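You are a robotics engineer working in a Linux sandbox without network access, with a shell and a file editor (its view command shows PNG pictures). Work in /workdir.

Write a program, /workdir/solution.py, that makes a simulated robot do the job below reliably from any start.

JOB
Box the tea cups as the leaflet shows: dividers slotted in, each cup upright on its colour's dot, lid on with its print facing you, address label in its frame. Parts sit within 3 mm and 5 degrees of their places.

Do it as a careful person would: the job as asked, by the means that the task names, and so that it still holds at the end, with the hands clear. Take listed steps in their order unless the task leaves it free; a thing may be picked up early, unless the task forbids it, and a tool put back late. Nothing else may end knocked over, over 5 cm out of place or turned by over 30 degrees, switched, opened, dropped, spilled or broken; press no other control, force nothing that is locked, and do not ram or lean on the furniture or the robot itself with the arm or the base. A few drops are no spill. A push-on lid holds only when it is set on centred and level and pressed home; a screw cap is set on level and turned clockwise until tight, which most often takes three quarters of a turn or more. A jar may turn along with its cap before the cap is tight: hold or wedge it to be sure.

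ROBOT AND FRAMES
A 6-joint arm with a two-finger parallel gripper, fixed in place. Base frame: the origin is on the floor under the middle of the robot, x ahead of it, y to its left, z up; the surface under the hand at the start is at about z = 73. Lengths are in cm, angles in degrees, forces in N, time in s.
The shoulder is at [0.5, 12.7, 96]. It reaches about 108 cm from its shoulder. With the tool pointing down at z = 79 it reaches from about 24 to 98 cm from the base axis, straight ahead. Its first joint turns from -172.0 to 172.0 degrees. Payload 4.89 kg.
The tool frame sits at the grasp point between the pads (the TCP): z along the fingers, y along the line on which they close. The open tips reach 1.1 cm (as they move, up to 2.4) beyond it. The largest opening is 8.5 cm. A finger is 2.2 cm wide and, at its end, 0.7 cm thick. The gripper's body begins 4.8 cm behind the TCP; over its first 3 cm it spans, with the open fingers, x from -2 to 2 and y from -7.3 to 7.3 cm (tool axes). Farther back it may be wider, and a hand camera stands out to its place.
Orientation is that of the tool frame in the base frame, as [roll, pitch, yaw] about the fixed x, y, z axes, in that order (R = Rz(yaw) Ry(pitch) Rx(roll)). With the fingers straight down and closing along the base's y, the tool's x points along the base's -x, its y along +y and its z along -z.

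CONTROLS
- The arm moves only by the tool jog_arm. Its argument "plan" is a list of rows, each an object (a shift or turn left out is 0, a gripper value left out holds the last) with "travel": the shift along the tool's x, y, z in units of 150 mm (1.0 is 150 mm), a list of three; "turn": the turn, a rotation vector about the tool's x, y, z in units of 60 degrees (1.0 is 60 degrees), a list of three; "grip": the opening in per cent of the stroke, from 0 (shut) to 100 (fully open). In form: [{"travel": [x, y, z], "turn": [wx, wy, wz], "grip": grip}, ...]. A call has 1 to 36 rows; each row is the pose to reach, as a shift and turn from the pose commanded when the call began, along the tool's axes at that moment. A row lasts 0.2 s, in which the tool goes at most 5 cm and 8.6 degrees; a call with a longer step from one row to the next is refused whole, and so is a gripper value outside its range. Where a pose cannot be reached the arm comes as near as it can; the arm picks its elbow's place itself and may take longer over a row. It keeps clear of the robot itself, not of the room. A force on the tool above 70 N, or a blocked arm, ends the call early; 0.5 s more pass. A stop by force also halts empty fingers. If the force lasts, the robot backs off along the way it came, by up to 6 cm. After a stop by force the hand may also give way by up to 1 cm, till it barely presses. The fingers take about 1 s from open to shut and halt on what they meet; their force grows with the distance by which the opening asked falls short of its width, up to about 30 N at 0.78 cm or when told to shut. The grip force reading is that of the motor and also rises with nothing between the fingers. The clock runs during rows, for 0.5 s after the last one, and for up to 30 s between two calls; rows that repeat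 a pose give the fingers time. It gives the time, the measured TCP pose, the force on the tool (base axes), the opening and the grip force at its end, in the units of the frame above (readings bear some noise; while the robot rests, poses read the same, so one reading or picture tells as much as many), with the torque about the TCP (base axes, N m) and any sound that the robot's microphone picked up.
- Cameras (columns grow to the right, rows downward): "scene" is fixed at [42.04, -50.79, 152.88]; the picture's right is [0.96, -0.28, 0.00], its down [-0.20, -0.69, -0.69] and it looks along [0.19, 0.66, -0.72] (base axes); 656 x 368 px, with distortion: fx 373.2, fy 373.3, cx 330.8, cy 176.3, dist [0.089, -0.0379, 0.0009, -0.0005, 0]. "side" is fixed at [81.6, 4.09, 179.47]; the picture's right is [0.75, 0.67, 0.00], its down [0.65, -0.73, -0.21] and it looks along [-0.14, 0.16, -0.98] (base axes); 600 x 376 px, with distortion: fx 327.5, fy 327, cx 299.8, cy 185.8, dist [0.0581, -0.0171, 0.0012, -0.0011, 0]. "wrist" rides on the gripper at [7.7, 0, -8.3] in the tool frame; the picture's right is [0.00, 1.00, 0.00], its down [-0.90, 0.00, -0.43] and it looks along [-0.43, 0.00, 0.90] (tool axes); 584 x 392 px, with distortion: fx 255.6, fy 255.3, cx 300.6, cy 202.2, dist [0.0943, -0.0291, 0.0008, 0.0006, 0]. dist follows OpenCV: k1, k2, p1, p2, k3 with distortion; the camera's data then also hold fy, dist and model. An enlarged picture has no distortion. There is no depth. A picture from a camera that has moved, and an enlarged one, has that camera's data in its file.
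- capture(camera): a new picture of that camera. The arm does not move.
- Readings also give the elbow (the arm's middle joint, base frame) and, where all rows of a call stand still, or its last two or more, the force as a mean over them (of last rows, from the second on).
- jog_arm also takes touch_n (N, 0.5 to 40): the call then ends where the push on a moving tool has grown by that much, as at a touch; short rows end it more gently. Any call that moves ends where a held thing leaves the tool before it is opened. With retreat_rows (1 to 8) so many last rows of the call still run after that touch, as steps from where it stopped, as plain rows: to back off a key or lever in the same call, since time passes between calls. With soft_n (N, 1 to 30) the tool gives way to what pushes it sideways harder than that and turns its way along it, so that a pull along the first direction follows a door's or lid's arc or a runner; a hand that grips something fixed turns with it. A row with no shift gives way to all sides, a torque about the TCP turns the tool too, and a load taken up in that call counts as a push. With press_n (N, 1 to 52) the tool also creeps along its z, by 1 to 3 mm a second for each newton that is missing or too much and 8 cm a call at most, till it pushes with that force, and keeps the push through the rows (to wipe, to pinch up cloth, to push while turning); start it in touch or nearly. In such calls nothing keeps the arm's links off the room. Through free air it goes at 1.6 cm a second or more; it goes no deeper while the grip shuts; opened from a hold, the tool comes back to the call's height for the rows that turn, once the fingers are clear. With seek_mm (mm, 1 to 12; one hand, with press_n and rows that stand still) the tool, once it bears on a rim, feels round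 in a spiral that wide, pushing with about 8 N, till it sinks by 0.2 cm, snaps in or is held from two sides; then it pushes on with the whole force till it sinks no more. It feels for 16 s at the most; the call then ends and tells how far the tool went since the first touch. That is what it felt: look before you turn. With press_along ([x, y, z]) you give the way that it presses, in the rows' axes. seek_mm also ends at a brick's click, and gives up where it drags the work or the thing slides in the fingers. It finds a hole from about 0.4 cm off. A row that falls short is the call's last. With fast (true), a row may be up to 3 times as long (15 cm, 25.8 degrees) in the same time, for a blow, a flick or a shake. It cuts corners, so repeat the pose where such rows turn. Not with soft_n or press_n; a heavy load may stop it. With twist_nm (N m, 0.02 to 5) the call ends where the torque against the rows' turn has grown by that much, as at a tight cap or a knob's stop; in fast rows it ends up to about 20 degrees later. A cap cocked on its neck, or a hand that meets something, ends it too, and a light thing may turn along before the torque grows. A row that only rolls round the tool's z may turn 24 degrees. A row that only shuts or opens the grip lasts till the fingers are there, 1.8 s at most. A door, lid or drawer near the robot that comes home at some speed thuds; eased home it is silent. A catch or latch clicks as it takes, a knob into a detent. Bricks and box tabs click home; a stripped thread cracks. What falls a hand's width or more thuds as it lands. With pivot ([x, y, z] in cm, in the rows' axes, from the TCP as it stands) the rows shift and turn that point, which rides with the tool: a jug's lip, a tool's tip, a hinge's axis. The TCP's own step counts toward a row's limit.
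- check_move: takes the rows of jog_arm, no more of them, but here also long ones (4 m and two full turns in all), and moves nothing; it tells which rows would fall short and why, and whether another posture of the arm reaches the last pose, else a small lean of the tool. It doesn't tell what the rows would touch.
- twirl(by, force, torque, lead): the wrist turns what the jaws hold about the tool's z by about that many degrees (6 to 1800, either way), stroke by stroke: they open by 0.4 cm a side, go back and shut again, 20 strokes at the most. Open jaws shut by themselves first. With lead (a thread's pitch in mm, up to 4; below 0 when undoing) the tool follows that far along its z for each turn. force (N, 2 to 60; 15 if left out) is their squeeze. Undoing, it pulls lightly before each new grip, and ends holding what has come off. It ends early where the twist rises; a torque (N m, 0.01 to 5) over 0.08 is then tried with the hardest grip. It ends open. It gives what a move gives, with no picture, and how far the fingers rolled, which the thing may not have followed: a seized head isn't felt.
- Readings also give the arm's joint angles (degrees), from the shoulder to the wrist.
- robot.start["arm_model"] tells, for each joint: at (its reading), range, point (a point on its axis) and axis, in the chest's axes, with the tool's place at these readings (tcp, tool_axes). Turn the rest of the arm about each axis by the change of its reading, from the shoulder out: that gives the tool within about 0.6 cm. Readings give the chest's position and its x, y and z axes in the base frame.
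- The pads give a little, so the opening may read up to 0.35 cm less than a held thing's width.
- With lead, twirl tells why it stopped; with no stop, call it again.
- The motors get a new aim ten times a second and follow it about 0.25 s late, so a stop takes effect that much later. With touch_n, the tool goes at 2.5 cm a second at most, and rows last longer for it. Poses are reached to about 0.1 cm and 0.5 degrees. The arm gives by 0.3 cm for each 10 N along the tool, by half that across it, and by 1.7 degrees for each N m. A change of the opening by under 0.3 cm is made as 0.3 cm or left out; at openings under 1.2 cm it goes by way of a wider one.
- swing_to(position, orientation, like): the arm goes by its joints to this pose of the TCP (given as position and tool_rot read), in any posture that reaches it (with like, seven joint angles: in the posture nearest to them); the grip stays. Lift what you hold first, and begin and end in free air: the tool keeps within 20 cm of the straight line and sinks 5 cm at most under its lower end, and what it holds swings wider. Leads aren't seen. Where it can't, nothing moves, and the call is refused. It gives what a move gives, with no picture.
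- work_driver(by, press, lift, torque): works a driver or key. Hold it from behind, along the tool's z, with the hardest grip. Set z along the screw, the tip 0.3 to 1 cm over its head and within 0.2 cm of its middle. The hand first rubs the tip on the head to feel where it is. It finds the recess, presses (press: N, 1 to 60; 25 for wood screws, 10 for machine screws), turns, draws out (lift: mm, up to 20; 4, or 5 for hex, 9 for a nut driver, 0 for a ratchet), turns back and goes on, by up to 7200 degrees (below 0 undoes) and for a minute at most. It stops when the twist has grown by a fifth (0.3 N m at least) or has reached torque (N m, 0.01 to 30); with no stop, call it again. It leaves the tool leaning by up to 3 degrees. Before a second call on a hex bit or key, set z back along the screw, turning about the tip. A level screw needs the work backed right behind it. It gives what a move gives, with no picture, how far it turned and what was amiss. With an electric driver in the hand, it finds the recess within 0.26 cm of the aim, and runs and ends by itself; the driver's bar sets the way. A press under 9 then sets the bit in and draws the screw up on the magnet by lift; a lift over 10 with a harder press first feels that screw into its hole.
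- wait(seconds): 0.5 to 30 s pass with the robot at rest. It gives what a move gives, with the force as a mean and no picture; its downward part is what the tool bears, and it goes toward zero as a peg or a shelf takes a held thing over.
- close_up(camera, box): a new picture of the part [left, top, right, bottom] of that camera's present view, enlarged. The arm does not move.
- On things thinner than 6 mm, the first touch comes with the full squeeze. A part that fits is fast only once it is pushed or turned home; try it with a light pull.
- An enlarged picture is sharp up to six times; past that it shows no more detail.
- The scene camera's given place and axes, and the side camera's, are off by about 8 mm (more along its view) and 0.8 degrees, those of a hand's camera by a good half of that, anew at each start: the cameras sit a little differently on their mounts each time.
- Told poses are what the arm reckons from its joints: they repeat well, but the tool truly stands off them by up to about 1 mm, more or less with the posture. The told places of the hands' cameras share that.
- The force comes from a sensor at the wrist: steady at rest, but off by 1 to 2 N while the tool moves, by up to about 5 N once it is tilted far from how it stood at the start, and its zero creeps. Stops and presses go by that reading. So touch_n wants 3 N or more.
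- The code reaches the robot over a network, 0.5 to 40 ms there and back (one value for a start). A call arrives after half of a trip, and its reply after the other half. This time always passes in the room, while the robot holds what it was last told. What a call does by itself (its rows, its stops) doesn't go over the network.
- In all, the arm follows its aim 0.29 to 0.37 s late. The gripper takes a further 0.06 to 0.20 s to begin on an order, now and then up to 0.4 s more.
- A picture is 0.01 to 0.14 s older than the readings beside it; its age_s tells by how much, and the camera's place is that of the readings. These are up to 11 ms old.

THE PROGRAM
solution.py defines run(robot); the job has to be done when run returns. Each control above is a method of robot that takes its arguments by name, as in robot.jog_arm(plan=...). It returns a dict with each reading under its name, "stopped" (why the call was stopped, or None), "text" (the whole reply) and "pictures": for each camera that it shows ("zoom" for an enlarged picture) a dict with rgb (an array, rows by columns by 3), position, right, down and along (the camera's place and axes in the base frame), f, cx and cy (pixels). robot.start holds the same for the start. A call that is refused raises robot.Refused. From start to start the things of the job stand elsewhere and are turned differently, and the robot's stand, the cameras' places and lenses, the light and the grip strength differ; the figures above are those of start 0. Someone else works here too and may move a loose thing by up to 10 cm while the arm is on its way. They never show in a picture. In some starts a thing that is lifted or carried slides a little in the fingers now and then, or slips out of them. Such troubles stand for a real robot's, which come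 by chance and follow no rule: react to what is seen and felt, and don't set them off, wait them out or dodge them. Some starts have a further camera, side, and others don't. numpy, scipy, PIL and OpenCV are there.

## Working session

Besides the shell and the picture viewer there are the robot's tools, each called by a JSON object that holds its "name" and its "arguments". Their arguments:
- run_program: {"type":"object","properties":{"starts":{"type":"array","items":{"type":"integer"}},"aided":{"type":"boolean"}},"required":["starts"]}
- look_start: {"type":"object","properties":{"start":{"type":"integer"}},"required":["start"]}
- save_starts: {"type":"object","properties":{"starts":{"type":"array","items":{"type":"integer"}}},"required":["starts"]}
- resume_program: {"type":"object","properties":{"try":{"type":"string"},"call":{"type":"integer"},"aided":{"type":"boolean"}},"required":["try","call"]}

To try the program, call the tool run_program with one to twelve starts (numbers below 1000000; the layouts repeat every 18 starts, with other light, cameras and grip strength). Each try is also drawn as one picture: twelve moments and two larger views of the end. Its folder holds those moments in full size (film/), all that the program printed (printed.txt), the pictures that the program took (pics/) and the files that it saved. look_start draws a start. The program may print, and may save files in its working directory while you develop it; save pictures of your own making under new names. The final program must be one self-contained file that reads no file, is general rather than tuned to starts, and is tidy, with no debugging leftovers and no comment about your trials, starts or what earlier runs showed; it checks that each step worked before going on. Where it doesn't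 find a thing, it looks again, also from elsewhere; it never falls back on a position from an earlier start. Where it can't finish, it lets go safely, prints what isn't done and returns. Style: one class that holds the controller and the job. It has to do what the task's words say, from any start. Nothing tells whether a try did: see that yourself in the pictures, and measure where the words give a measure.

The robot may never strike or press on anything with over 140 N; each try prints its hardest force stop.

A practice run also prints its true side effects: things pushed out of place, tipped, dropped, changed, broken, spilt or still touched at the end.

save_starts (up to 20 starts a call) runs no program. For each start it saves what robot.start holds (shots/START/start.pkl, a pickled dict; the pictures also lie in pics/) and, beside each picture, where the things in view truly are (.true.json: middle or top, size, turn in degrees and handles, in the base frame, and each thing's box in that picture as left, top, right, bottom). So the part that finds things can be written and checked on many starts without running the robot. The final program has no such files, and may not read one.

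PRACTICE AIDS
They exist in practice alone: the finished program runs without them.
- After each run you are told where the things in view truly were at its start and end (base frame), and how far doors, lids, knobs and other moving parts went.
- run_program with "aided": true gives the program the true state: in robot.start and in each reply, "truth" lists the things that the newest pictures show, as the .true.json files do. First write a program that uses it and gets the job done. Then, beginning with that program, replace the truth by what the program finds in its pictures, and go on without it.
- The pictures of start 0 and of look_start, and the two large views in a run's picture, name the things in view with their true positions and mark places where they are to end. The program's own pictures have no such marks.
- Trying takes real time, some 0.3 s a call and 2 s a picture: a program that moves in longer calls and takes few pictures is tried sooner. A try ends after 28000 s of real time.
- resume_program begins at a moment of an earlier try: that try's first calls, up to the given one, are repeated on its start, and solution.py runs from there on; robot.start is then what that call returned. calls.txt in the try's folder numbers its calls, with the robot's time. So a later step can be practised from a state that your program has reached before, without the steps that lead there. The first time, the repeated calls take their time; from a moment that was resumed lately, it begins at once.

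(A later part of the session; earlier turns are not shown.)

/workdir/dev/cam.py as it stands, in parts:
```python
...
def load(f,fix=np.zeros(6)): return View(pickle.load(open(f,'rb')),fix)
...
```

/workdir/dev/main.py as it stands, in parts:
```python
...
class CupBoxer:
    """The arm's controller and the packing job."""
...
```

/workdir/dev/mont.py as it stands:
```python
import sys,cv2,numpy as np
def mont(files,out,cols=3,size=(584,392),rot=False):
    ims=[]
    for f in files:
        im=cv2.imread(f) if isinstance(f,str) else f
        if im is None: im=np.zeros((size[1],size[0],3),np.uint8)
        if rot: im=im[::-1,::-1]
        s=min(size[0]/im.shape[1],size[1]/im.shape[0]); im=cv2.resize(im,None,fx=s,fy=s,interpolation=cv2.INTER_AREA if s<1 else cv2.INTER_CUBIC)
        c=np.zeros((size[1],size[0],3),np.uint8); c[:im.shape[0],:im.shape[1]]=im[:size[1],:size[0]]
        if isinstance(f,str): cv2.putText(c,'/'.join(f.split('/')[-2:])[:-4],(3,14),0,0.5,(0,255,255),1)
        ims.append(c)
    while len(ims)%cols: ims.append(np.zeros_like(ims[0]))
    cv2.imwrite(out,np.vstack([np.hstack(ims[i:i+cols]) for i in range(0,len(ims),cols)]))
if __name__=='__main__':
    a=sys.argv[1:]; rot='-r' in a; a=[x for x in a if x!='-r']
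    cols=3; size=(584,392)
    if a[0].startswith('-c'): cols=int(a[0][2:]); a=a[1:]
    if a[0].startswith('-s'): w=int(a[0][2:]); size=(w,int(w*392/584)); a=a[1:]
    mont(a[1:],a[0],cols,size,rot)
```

{"name": "run_program", "arguments": {"starts": [2,4,8,12,13,15,17]}}

```text
start 2: the program ran to its end; ended at 44 s after 34 calls; force stops 0; side effects: none; picture: runs/010_start2/film.png
truly, at the start (base frame, cm): long divider middle [55.0, -22.0, 75.5], turned -90.0 degrees; short divider middle [67.5, -52.0, 75.5], turned -90.0 degrees; short divider middle [72.0, -52.0, 75.5], turned -90.0 degrees; short divider middle [76.5, -52.0, 75.5], turned -90.0 degrees; short divider middle [81.0, -52.0, 75.5], turned -90.0 degrees; blue tea cup middle [50.1, -8.4, 76.1], turned -44.0 degrees; green tea cup middle [50.2, -18.2, 76.1], turned -105.0 degrees; yellow tea cup middle [53.7, 6.2, 76.1], turned 135.0 degrees; red tea cup middle [62.6, -23.2, 76.1], turned -176.0 degrees; white tea cup middle [77.3, 0.5, 76.1], turned -9.0 degrees; yellow tea cup middle [80.1, -9.7, 76.1], turned -166.0 degrees; red tea cup middle [66.3, 6.7, 76.1], turned 167.0 degrees; white tea cup middle [90.2, 1.2, 76.1], turned -26.0 degrees; blue tea cup middle [73.0, -6.6, 76.1], turned -89.0 degrees; green tea cup middle [61.2, -30.7, 76.1], turned -73.0 degrees; gift box lid middle [57.1, -56.4, 77.8], turned -97.0 degrees
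truly, at the end (base frame, cm): long divider middle [55.0, -22.0, 75.5], turned -90.0 degrees; short divider middle [67.5, -52.0, 75.5], turned -90.0 degrees; short divider middle [72.0, -52.0, 75.5], turned -90.0 degrees; short divider middle [76.5, -52.0, 75.5], turned -90.0 degrees; short divider middle [81.0, -52.0, 75.5], turned -90.0 degrees; blue tea cup middle [50.1, -8.4, 76.1], turned -44.0 degrees; green tea cup middle [50.2, -18.2, 76.1], turned -105.0 degrees; yellow tea cup middle [53.7, 6.2, 76.1], turned 135.0 degrees; red tea cup middle [62.6, -23.2, 76.1], turned -176.0 degrees; white tea cup middle [77.3, 0.5, 76.1], turned -9.0 degrees; yellow tea cup middle [80.1, -9.7, 76.1], turned -166.0 degrees; red tea cup middle [66.3, 6.7, 76.1], turned 167.0 degrees; white tea cup middle [90.2, 1.2, 76.1], turned -26.0 degrees; blue tea cup middle [73.0, -6.6, 76.1], turned -89.0 degrees; green tea cup middle [61.2, -30.7, 76.1], turned -73.0 degrees; gift box lid middle [57.1, -56.4, 77.8], turned -97.0 degrees
box [ 72.51 -27.99  74.25] 0.15 [ 0.06 -0.1 ] mount [ 0.43  0.4  -0.15  0.4   0.06  0.44] (70, np.float64(0.07681117149240277)) g b w r y w r y g b
roll 62.38612892248506 [-27.3, 30.0, 0.0, 82.9, 116.7, 97.1, 62.4]

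start 4: the program ran to its end; ended at 45 s after 34 calls; force stops 0; side effects: none; picture: runs/010_start4/film.png
truly, at the start (base frame, cm): long divider middle [65.0, 23.0, 75.5], turned -90.0 degrees; short divider middle [77.5, -7.0, 75.5], turned -90.0 degrees; short divider middle [82.0, -7.0, 75.5], turned -90.0 degrees; short divider middle [86.5, -7.0, 75.5], turned -90.0 degrees; short divider middle [91.0, -7.0, 75.5], turned -90.0 degrees; blue tea cup middle [56.6, 40.1, 76.1], turned -115.0 degrees; green tea cup middle [56.5, 31.5, 76.1], turned -55.0 degrees; yellow tea cup middle [66.0, 53.4, 76.1], turned -13.0 degrees; red tea cup middle [58.9, 20.1, 76.1], turned -171.0 degrees; white tea cup middle [84.4, 49.0, 76.1], turned 82.0 degrees; yellow tea cup middle [96.8, 40.0, 76.1], turned 89.0 degrees; red tea cup middle [70.6, 44.5, 76.1], turned 44.0 degrees; white tea cup middle [71.3, 25.1, 76.1], turned -164.0 degrees; blue tea cup middle [77.7, 37.7, 76.1], turned 83.0 degrees; green tea cup middle [63.9, 47.3, 76.1], turned -87.0 degrees; gift box lid middle [65.8, -12.0, 77.8], turned 105.0 degrees
truly, at the end (base frame, cm): long divider middle [65.0, 23.0, 75.5], turned -90.0 degrees; short divider middle [77.5, -7.0, 75.5], turned -90.0 degrees; short divider middle [82.0, -7.0, 75.5], turned -90.0 degrees; short divider middle [86.5, -7.0, 75.5], turned -90.0 degrees; short divider middle [91.0, -7.0, 75.5], turned -90.0 degrees; blue tea cup middle [56.6, 40.1, 76.1], turned -115.0 degrees; green tea cup middle [56.5, 31.5, 76.1], turned -55.0 degrees; yellow tea cup middle [66.0, 53.4, 76.1], turned -13.0 degrees; red tea cup middle [58.9, 20.1, 76.1], turned -171.0 degrees; white tea cup middle [84.4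, 49.0, 76.1], turned 82.0 degrees; yellow tea cup middle [96.8, 40.0, 76.1], turned 89.0 degrees; red tea cup middle [70.6, 44.5, 76.1], turned 44.0 degrees; white tea cup middle [71.3, 25.1, 76.1], turned -164.0 degrees; blue tea cup middle [77.7, 37.7, 76.1], turned 83.0 degrees; green tea cup middle [63.9, 47.3, 76.1], turned -87.0 degrees; gift box lid middle [65.8, -12.0, 77.8], turned 105.0 degrees
box [82.57 17.   74.29] 0.14 [ 0.08 -0.26] mount [-0.28  0.12 -1.12  0.    0.12  0.1 ] (70, np.float64(0.09367773237925306)) g b w r y w r y g b
roll 100.06272500153979 [10.0, 46.4, 0.0, 53.8, 99.2, 97.8, 100.1]

start 8: the program ran to its end; ended at 45 s after 34 calls; force stops 0; side effects: none; picture: runs/010_start8/film.png
truly, at the start (base frame, cm): long divider middle [70.0, 13.0, 75.5], turned -90.0 degrees; short divider middle [82.5, -17.0, 75.5], turned -90.0 degrees; short divider middle [87.0, -17.0, 75.5], turned -90.0 degrees; short divider middle [91.5, -17.0, 75.5], turned -90.0 degrees; short divider middle [96.0, -17.0, 75.5], turned -90.0 degrees; blue tea cup middle [85.4, 33.8, 76.1], turned 24.0 degrees; green tea cup middle [65.7, 5.8, 76.1], turned -103.0 degrees; yellow tea cup middle [65.6, 14.8, 76.1], turned 118.0 degrees; red tea cup middle [79.1, 25.9, 76.1], turned 165.0 degrees; white tea cup middle [86.4, 25.3, 76.1], turned -60.0 degrees; yellow tea cup middle [93.6, 41.5, 76.1], turned -62.0 degrees; red tea cup middle [62.7, 26.4, 76.1], turned 30.0 degrees; white tea cup middle [69.6, 43.2, 76.1], turned 160.0 degrees; blue tea cup middle [77.2, 11.3, 76.1], turned 107.0 degrees; green tea cup middle [77.8, 36.5, 76.1], turned 42.0 degrees; gift box lid middle [69.5, -15.5, 77.8], turned 98.0 degrees
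truly, at the end (base frame, cm): long divider middle [70.0, 13.0, 75.5], turned -90.0 degrees; short divider middle [82.5, -17.0, 75.5], turned -90.0 degrees; short divider middle [87.0, -17.0, 75.5], turned -90.0 degrees; short divider middle [91.5, -17.0, 75.5], turned -90.0 degrees; short divider middle [96.0, -17.0, 75.5], turned -90.0 degrees; blue tea cup middle [85.4, 33.8, 76.1], turned 24.0 degrees; green tea cup middle [65.7, 5.8, 76.1], turned -103.0 degrees; yellow tea cup middle [65.6, 14.8, 76.1], turned 118.0 degrees; red tea cup middle [79.1, 25.9, 76.1], turned 165.0 degrees; white tea cup middle [86.4, 25.3, 76.1], turned -60.0 degrees; yellow tea cup middle [93.6, 41.5, 76.1], turned -62.0 degrees; red tea cup middle [62.7, 26.4, 76.1], turned 30.0 degrees; white tea cup middle [69.6, 43.2, 76.1], turned 160.0 degrees; blue tea cup middle [77.2, 11.3, 76.1], turned 107.0 degrees; green tea cup middle [77.8, 36.5, 76.1], turned 42.0 degrees; gift box lid middle [69.5, -15.5, 77.8], turned 98.0 degrees
box [87.53  7.   74.28] 0.37 [-0.03 -0.11] mount [ 0.61 -0.08  0.39 -0.27  0.46 -0.39] (70, np.float64(0.08662858502715066)) g b w r y w r y g b
roll 92.12185160641404 [2.1, 50.6, 0.0, 46.4, 96.8, 98.0, 92.1]

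start 12: the program ran to its end; ended at 46 s after 34 calls; force stops 0; side effects: none; picture: runs/010_start12/film.png
truly, at the start (base frame, cm): long divider middle [70.0, 28.0, 75.5], turned -90.0 degrees; short divider middle [82.5, -2.0, 75.5], turned -90.0 degrees; short divider middle [87.0, -2.0, 75.5], turned -90.0 degrees; short divider middle [91.5, -2.0, 75.5], turned -90.0 degrees; short divider middle [96.0, -2.0, 75.5], turned -90.0 degrees; blue tea cup middle [76.9, 20.2, 76.1], turned -165.0 degrees; green tea cup middle [76.2, 51.7, 76.1], turned 70.0 degrees; yellow tea cup middle [63.0, 55.9, 76.1], turned 158.0 degrees; red tea cup middle [62.8, 43.3, 76.1], turned -25.0 degrees; white tea cup middle [65.5, 33.1, 76.1], turned 45.0 degrees; yellow tea cup middle [89.7, 42.5, 76.1], turned 167.0 degrees; red tea cup middle [70.5, 58.5, 76.1], turned 92.0 degrees; white tea cup middle [78.1, 59.5, 76.1], turned 177.0 degrees; blue tea cup middle [90.5, 57.2, 76.1], turned 50.0 degrees; green tea cup middle [69.8, 52.3, 76.1], turned 7.0 degrees; gift box lid middle [72.1, 0.2, 77.8], turned -94.0 degrees
truly, at the end (base frame, cm): long divider middle [70.0, 28.0, 75.5], turned -90.0 degrees; short divider middle [82.5, -2.0, 75.5], turned -90.0 degrees; short divider middle [87.0, -2.0, 75.5], turned -90.0 degrees; short divider middle [91.5, -2.0, 75.5], turned -90.0 degrees; short divider middle [96.0, -2.0, 75.5], turned -90.0 degrees; blue tea cup middle [76.9, 20.2, 76.1], turned -165.0 degrees; green tea cup middle [76.2, 51.7, 76.1], turned 70.0 degrees; yellow tea cup middle [63.0, 55.9, 76.1], turned 158.0 degrees; red tea cup middle [62.8, 43.3, 76.1], turned -25.0 degrees; white tea cup middle [65.5, 33.1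, 76.1], turned 45.0 degrees; yellow tea cup middle [89.7, 42.5, 76.1], turned 167.0 degrees; red tea cup middle [70.5, 58.5, 76.1], turned 92.0 degrees; white tea cup middle [78.1, 59.5, 76.1], turned 177.0 degrees; blue tea cup middle [90.5, 57.2, 76.1], turned 50.0 degrees; green tea cup middle [69.8, 52.3, 76.1], turned 7.0 degrees; gift box lid middle [72.1, 0.2, 77.8], turned -94.0 degrees
box [87.5  22.04 74.27] 0.36 [ 0.05 -0.2 ] mount [-0.29 -0.3   0.02 -0.31  0.68 -0.03] (70, np.float64(0.14491971350239183)) g b w r y w r y g b
roll 102.817380512046 [12.7, 60.7, 0.0, 27.0, 86.1, 97.9, 102.8]

start 13: the program ran to its end; ended at 44 s after 34 calls; force stops 0; side effects: none; picture: runs/010_start13/film.png
truly, at the start (base frame, cm): long divider middle [60.0, 33.0, 75.5], turned -90.0 degrees; short divider middle [72.5, 3.0, 75.5], turned -90.0 degrees; short divider middle [77.0, 3.0, 75.5], turned -90.0 degrees; short divider middle [81.5, 3.0, 75.5], turned -90.0 degrees; short divider middle [86.0, 3.0, 75.5], turned -90.0 degrees; blue tea cup middle [53.0, 35.6, 76.1], turned 82.0 degrees; green tea cup middle [62.9, 53.9, 76.1], turned 4.0 degrees; yellow tea cup middle [63.3, 65.1, 76.1], turned -143.0 degrees; red tea cup middle [66.7, 23.3, 76.1], turned -90.0 degrees; white tea cup middle [90.3, 57.6, 76.1], turned 87.0 degrees; yellow tea cup middle [66.4, 34.2, 76.1], turned 175.0 degrees; red tea cup middle [72.8, 54.0, 76.1], turned 115.0 degrees; white tea cup middle [64.5, 45.8, 76.1], turned 158.0 degrees; blue tea cup middle [83.5, 51.5, 76.1], turned -178.0 degrees; green tea cup middle [55.5, 50.4, 76.1], turned 129.0 degrees; gift box lid middle [62.0, 0.9, 77.8], turned -82.0 degrees
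truly, at the end (base frame, cm): long divider middle [60.0, 33.0, 75.5], turned -90.0 degrees; short divider middle [72.5, 3.0, 75.5], turned -90.0 degrees; short divider middle [77.0, 3.0, 75.5], turned -90.0 degrees; short divider middle [81.5, 3.0, 75.5], turned -90.0 degrees; short divider middle [86.0, 3.0, 75.5], turned -90.0 degrees; blue tea cup middle [53.0, 35.6, 76.1], turned 82.0 degrees; green tea cup middle [62.9, 53.9, 76.1], turned 4.0 degrees; yellow tea cup middle [63.3, 65.1, 76.1], turned -143.0 degrees; red tea cup middle [66.7, 23.3, 76.1], turned -90.0 degrees; white tea cup middle [90.3, 57.6, 76.1], turned 87.0 degrees; yellow tea cup middle [66.4, 34.2, 76.1], turned 175.0 degrees; red tea cup middle [72.8, 54.0, 76.1], turned 115.0 degrees; white tea cup middle [64.5, 45.8, 76.1], turned 158.0 degrees; blue tea cup middle [83.5, 51.5, 76.1], turned -178.0 degrees; green tea cup middle [55.5, 50.4, 76.1], turned 129.0 degrees; gift box lid middle [62.0, 0.9, 77.8], turned -82.0 degrees
box [77.46 27.   74.21] -0.06 [ 0.04 -0.02] mount [ 0.09  0.13  0.95 -0.03  0.09  0.21] (70, np.float64(0.0982976592025595)) g b w r y w r y g b
roll 107.81216084376712 [17.6, 46.4, 0.0, 53.5, 97.3, 97.5, 107.8]

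start 15: the program ran to its end; ended at 45 s after 34 calls; force stops 0; side effects: none; picture: runs/010_start15/film.png
truly, at the start (base frame, cm): long divider middle [65.0, 23.0, 75.5], turned -90.0 degrees; short divider middle [77.5, -7.0, 75.5], turned -90.0 degrees; short divider middle [82.0, -7.0, 75.5], turned -90.0 degrees; short divider middle [86.5, -7.0, 75.5], turned -90.0 degrees; short divider middle [91.0, -7.0, 75.5], turned -90.0 degrees; blue tea cup middle [70.2, 29.7, 76.1], turned -113.0 degrees; green tea cup middle [71.9, 14.8, 76.1], turned 52.0 degrees; yellow tea cup middle [101.7, 45.4, 76.1], turned -54.0 degrees; red tea cup middle [63.3, 53.0, 76.1], turned 28.0 degrees; white tea cup middle [77.6, 36.8, 76.1], turned 147.0 degrees; yellow tea cup middle [94.7, 48.5, 76.1], turned 105.0 degrees; red tea cup middle [88.2, 44.0, 76.1], turned 175.0 degrees; white tea cup middle [59.3, 36.0, 76.1], turned 154.0 degrees; blue tea cup middle [76.9, 46.0, 76.1], turned -98.0 degrees; green tea cup middle [57.6, 29.0, 76.1], turned 110.0 degrees; gift box lid middle [65.2, -6.8, 77.8], turned -95.0 degrees
truly, at the end (base frame, cm): long divider middle [65.0, 23.0, 75.5], turned -90.0 degrees; short divider middle [77.5, -7.0, 75.5], turned -90.0 degrees; short divider middle [82.0, -7.0, 75.5], turned -90.0 degrees; short divider middle [86.5, -7.0, 75.5], turned -90.0 degrees; short divider middle [91.0, -7.0, 75.5], turned -90.0 degrees; blue tea cup middle [70.2, 29.7, 76.1], turned -113.0 degrees; green tea cup middle [71.9, 14.8, 76.1], turned 52.0 degrees; yellow tea cup middle [101.7, 45.4, 76.1], turned -54.0 degrees; red tea cup middle [63.3, 53.0, 76.1], turned 28.0 degrees; white tea cup middle [77.6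, 36.8, 76.1], turned 147.0 degrees; yellow tea cup middle [94.7, 48.5, 76.1], turned 105.0 degrees; red tea cup middle [88.2, 44.0, 76.1], turned 175.0 degrees; white tea cup middle [59.3, 36.0, 76.1], turned 154.0 degrees; blue tea cup middle [76.9, 46.0, 76.1], turned -98.0 degrees; green tea cup middle [57.6, 29.0, 76.1], turned 110.0 degrees; gift box lid middle [65.2, -6.8, 77.8], turned -95.0 degrees
box [82.57 17.05 74.29] -0.25 [ 0.1  -0.21] mount [ 0.41  0.09 -0.9  -0.36  0.03  0.2 ] (70, np.float64(0.09742719699439248)) g b w r y w r y g b
roll 99.68665749941336 [9.7, 46.9, 0.0, 52.8, 98.4, 97.9, 99.7]

start 17: the program ran to its end; ended at 47 s after 34 calls; force stops 0; side effects: none; picture: runs/010_start17/film.png
truly, at the start (base frame, cm): long divider middle [65.0, 18.0, 75.5], turned -90.0 degrees; short divider middle [77.5, -12.0, 75.5], turned -90.0 degrees; short divider middle [82.0, -12.0, 75.5], turned -90.0 degrees; short divider middle [86.5, -12.0, 75.5], turned -90.0 degrees; short divider middle [91.0, -12.0, 75.5], turned -90.0 degrees; blue tea cup middle [65.7, 40.7, 76.1], turned 31.0 degrees; green tea cup middle [63.3, 51.4, 76.1], turned 47.0 degrees; yellow tea cup middle [73.1, 46.3, 76.1], turned -59.0 degrees; red tea cup middle [59.4, 31.0, 76.1], turned -175.0 degrees; white tea cup middle [59.8, 9.4, 76.1], turned -35.0 degrees; yellow tea cup middle [71.8, 16.4, 76.1], turned 156.0 degrees; red tea cup middle [80.3, 34.0, 76.1], turned -4.0 degrees; white tea cup middle [71.8, 33.5, 76.1], turned 132.0 degrees; blue tea cup middle [85.0, 42.2, 76.1], turned -60.0 degrees; green tea cup middle [91.7, 31.5, 76.1], turned -25.0 degrees; gift box lid middle [63.8, -11.8, 77.8], turned -96.0 degrees
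truly, at the end (base frame, cm): long divider middle [65.0, 18.0, 75.5], turned -90.0 degrees; short divider middle [77.5, -12.0, 75.5], turned -90.0 degrees; short divider middle [82.0, -12.0, 75.5], turned -90.0 degrees; short divider middle [86.5, -12.0, 75.5], turned -90.0 degrees; short divider middle [91.0, -12.0, 75.5], turned -90.0 degrees; blue tea cup middle [65.7, 40.7, 76.1], turned 31.0 degrees; green tea cup middle [63.3, 51.4, 76.1], turned 47.0 degrees; yellow tea cup middle [73.1, 46.3, 76.1], turned -59.0 degrees; red tea cup middle [59.4, 31.0, 76.1], turned -175.0 degrees; white tea cup middle [59.8, 9.4, 76.1], turned -35.0 degrees; yellow tea cup middle [71.8, 16.4, 76.1], turned 156.0 degrees; red tea cup middle [80.3, 34.0, 76.1], turned -4.0 degrees; white tea cup middle [71.8, 33.5, 76.1], turned 132.0 degrees; blue tea cup middle [85.0, 42.2, 76.1], turned -60.0 degrees; green tea cup middle [91.7, 31.5, 76.1], turned -25.0 degrees; gift box lid middle [63.8, -11.8, 77.8], turned -96.0 degrees
box [82.48 12.05 74.23] -0.25 [ 0.09 -0.05] mount [-0.25  0.22 -0.21  0.51  0.16  0.09] (70, np.float64(0.11732355779595213)) g b w r y w r y g b
roll 96.10928951520613 [6.0, 45.3, 0.0, 55.9, 100.2, 98.0, 96.1]
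```

```bash
cd /workdir/dev; cat > data.py <<'EOF'
from main import *
import pickle,json,glob
from mont import mont
def truth(i):
    T={}
    for c in ['scene','side','wrist']:
        for t in json.load(open(f'/workdir/shots/{i%18}/pics/000_{c}.true.json'))['things']: T[(t['name'],tuple(t['centre']))]=t
    return list(T.values())
def sets():
    for f in sorted(glob.glob('/workdir/runs/*/data.pkl')):
        i=int(f.split('start')[1].split('/')[0]); st,V=pickle.load(open(f,'rb'))
        j=CupBoxer.__new__(CupBoxer); j.__dict__.update(st)
        for v in V.values(): v.rgb=v.rgb.astype(np.float32)
        yield i,j,V,truth(i)
def bgr(a): return np.ascontiguousarray(np.clip(a,0,255).astype(np.uint8)[...,::-1])
EOF
python3 -c "
from data import *
ims=[]
for i,j,V,T in sets():
    if i in (5,10): ims+=[bgr(v.rgb) for v in V.values()]
mont(ims,'../v/a.png',5,(390,262))
"
```

```text
(no output)
```

View /workdir/v/a.png

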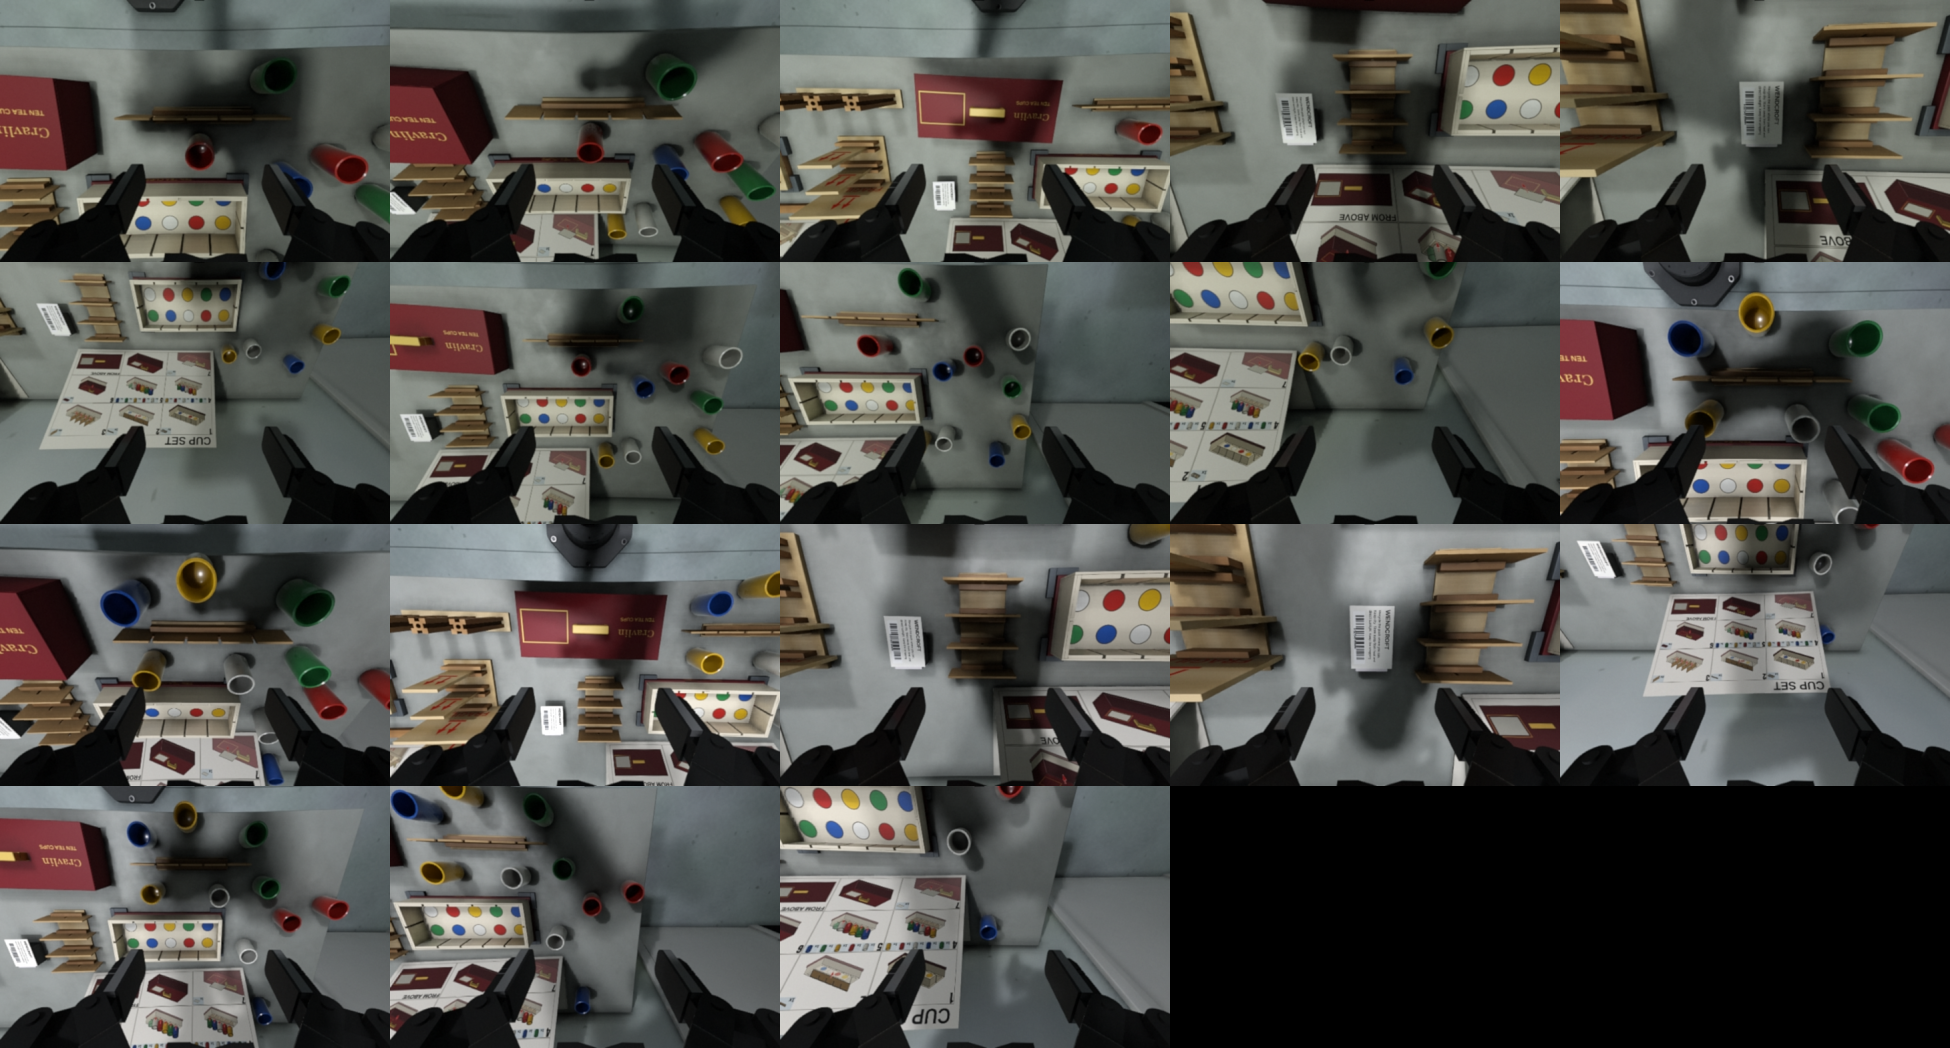

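```bash
cd /workdir && ls && cat src/00_head.py src/10_geom.py
```

```text
__pycache__
dev
pics
runs
shots
solution.py
src
start0
v
"""Pack ten tea cups into their gift box: dividers, cups, lid, address label.

Lengths are in cm, angles in degrees, forces in N; places are in the base frame.
"""
from types import SimpleNamespace

import cv2
import numpy as np
from scipy import ndimage
from scipy.optimize import least_squares
from scipy.signal import fftconvolve
from scipy.spatial.transform import Rotation

X, Y, Z = np.eye(3)

# The hand.
STROKE = 8.5
CAMERA_AT = np.array([7.7, 0.0, -8.3])
CAMERA_TILT = 25.4
ROLL_LIMIT = 168.0

# The box; heights count from the table.
TABLE_ABOUT = 73.0
FLOOR = 1.3
WALL = 5.3
PITCH = 4.9
DOT_RADIUS = 1.41
BOX_HALF = np.array([5.57, 12.9])
CELLS = np.array([[row * PITCH / 2, col * PITCH, 0.0] for row in (1, -1) for col in range(-2, 3)])

# The parts.
LONG, SHORT = 25.0, 10.3
DIVIDER_HEIGHT, DIVIDER_THICKNESS = 4.0, 0.3
RACK_TOP = 4.48
CUP_HEIGHT, CUP_RADIUS, CUP_BORE = 6.2, 2.0, 1.7
LID_HALF = np.array([5.95, 13.3])
LID_HEIGHT, HANDLE_HEIGHT = 6.9, 2.7
LABEL_LENGTH, LABEL_WIDTH, LABEL_HEIGHT = 7.8, 5.0, 3.65
HUES = {"red": 358, "yellow": 45, "green": 140, "blue": 220}


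def turn(axis, degrees):
    """Rotation matrix about a unit axis."""
    return Rotation.from_rotvec(np.asarray(axis, float) * degrees, degrees=True).as_matrix()


def turn_vector(matrix):
    return Rotation.from_matrix(matrix).as_rotvec(degrees=True)


def facing(yaw=0.0, pitch=0.0):
    """Tool axes, fingers down. At yaw 0 the camera is on the robot's side; pitch below 0 points away from it."""
    return turn(Z, yaw) @ turn(Y, pitch) @ np.diag([-1.0, 1.0, -1.0])


def heading(vector):
    return np.degrees(np.arctan2(vector[1], vector[0]))


def wrap(angle, period=360.0):
    return (angle + period / 2) % period - period / 2


def flat(vector):
    """Length in the horizontal plane."""
    return np.linalg.norm(np.asarray(vector)[..., :2], axis=-1)


def at_height(point, z):
    return np.array([point[0], point[1], z], float)


def tip_reach(opening):
    """How far the fingertips stand beyond the TCP at this opening."""
    return np.sqrt(5.71 ** 2 - (opening / 2 - 0.6) ** 2) - 3.28


def circle(count):
    angles = np.arange(count) * 2 * np.pi / count
    return np.stack([np.cos(angles), np.sin(angles), np.zeros(count)], 1)


def rectangle(half, step=0.4, inset=0.3):
    """Points on the outline of a level rectangle, with their outward normals."""
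    points, normals = [], []
    for across, along in ((0, 1), (1, 0)):
        span = max(half[along] - inset, half[along] / 3)
        for side in (-1, 1):
            for t in np.linspace(-span, span, max(3, int(2 * span / step))):
                normals.append(np.eye(3)[across] * side)
                points.append(normals[-1] * half[across] + np.eye(3)[along] * t)
    return np.array(points), np.array(normals)


def make_view(picture, mount=np.zeros(6)):
    """A picture with its camera model; mount corrects the told place and axes of the camera."""
    left, _, right = np.linalg.svd(np.array([picture[k] for k in ("right", "down", "along")], float).T)
    view = SimpleNamespace(
        rgb=np.asarray(picture["rgb"], np.float32),
        told_place=np.array(picture["position"], float), told_axes=left @ right,
        focal=np.array([picture["f"], picture.get("fy", picture["f"])], float),
        middle=np.array([picture["cx"], picture["cy"]], float),
        dist=np.array(picture.get("dist", np.zeros(5)), float))
    remount(view, mount)
    return view


def remount(view, mount):
    view.place = view.told_place + view.told_axes @ mount[:3]
    view.axes = view.told_axes @ Rotation.from_rotvec(mount[3:], degrees=True).as_matrix()


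def project(view, points):
    """Pixels of the points; those behind or far beside the camera land outside the picture."""
    local = (np.asarray(points, float) - view.place) @ view.axes
    depth = np.maximum(local[..., 2], 1e-3)
    x, y = local[..., 0] / depth, local[..., 1] / depth
    k1, k2, p1, p2, k3 = view.dist
    r = np.minimum(x * x + y * y, 2.5)
    gain = 1 + r * (k1 + r * (k2 + r * k3))
    bent = np.stack([x * gain + np.clip(2 * p1 * x * y + p2 * (r + 2 * x * x), -0.1, 0.1),
                     y * gain + np.clip(2 * p2 * x * y + p1 * (r + 2 * y * y), -0.1, 0.1)], -1)
    return np.clip(bent * view.focal + view.middle, -1e4, 1e4)


def in_picture(view, points, border=2):
    pixels = project(view, points)
    return np.all((pixels >= border) & (pixels <= np.array(view.rgb.shape[1::-1]) - 1 - border), axis=-1)


def sample(view, points):
    """Colours at a two-dimensional array of points."""
    pixels = project(view, points).astype(np.float32)
    colours = cv2.remap(view.rgb, pixels[..., 0], pixels[..., 1], cv2.INTER_CUBIC, borderMode=cv2.BORDER_REPLICATE)
    return np.clip(colours, 0, 255)


def level_grid(centre, half, step):
    """Points of a level plane round the centre; rows run along x and columns along y."""
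    xs, ys = (np.arange(-int(h / step), int(h / step) + 1) * step for h in np.broadcast_to(half, 2))
    return np.asarray(centre, float) + xs[:, None, None] * X + ys[None, :, None] * Y


def saturation(rgb):
    return (rgb.max(-1) - rgb.min(-1)) / (rgb.max(-1) + 12)


def hue(rgb):
    return np.degrees(np.arctan2(np.sqrt(3) * (rgb[..., 1] - rgb[..., 2]),
                                 2 * rgb[..., 0] - rgb[..., 1] - rgb[..., 2])) % 360


def colour_name(rgb):
    """The name of the prevailing colour among the samples."""
    rgb = np.median(rgb.reshape(-1, 3), axis=0)
    if (rgb.max() - rgb.min()) / (rgb.max() + 3) < 0.36:
        return "white"
    return min(HUES, key=lambda name: abs(wrap(hue(rgb) - HUES[name])))


def radii(radius, step):
    """Offsets of a square kernel as complex numbers."""
    ticks = np.arange(-int(radius / step) - 1, int(radius / step) + 2) * step
    return ticks[:, None] + 1j * ticks[None, :]


def peak_offsets(score, offsets):
    """For each row of scores, the offset of its peak (between the samples) and the peak's height."""
    rows = np.arange(len(score))
    best = np.clip(np.argmax(score, 1), 1, score.shape[1] - 2)
    before, peak, after = score[rows, best - 1], score[rows, best], score[rows, best + 1]
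    shift = np.clip(0.5 * (after - before) / np.maximum(2 * peak - before - after, 1e-9), -1, 1)
    return offsets[best] + shift * (offsets[1] - offsets[0]), peak


def find_dot_grid(view, centre, half):
    """The likeliest middle and turn of the two rows of coloured dots, with a score."""
    step = 0.25
    grid = level_grid(at_height(centre, TABLE_ABOUT + FLOOR), half, step)
    rgb = sample(view, grid)
    vivid = np.clip(saturation(rgb), 0.2, 0.5) / 0.3 * in_picture(view, grid)
    r = np.abs(radii(2.3, step))
    inner, outer = r < 1.1, (r > 1.7) & (r < 2.3)
    spots = np.clip(fftconvolve(vivid, inner / inner.sum() - outer / outer.sum(), "same"), 0, 0.7)
    best = (0.0, None, 0.0)
    for yaw in range(-30, 31, 3):
        score = sum(ndimage.shift(spots, -cell[:2] / step, order=0) for cell in CELLS @ turn(Z, yaw).T) / 0.7
        index = np.unravel_index(np.argmax(score), score.shape)
        if score[index] > best[0]:
            best = (score[index], grid[index], float(yaw))
    return best


def find_dot(view, centre, reach):
    """The middle of the dark ring round a dot near this place, or None where too little of it shows."""
    rays = circle(40)
    for span in (reach, 0.3, 0.25):
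        offsets = np.linspace(max(DOT_RADIUS - span, 0.3), DOT_RADIUS + span, 41)
        points = centre + rays[:, None] * offsets[None, :, None]
        if not in_picture(view, points).all():
            return None
        light = np.log(sample(view, points).max(-1) + 10)
        ridge = ndimage.gaussian_filter1d(light, 0.08 / (offsets[1] - offsets[0]), axis=1, order=2, mode="nearest")
        ring = centre + rays * peak_offsets(ridge, offsets)[0][:, None]
        fit = least_squares(lambda p: np.append(flat(ring[:, :2] - p[:2]) - p[2], 0.3 * (p[2] - DOT_RADIUS)),
                            [centre[0], centre[1], DOT_RADIUS], loss="cauchy", f_scale=0.04)
        centre = at_height(fit.x, centre[2])
    return centre if np.mean(np.abs(fit.fun) < 0.06) > 0.8 and abs(fit.x[2] - DOT_RADIUS) < 0.15 else None
```

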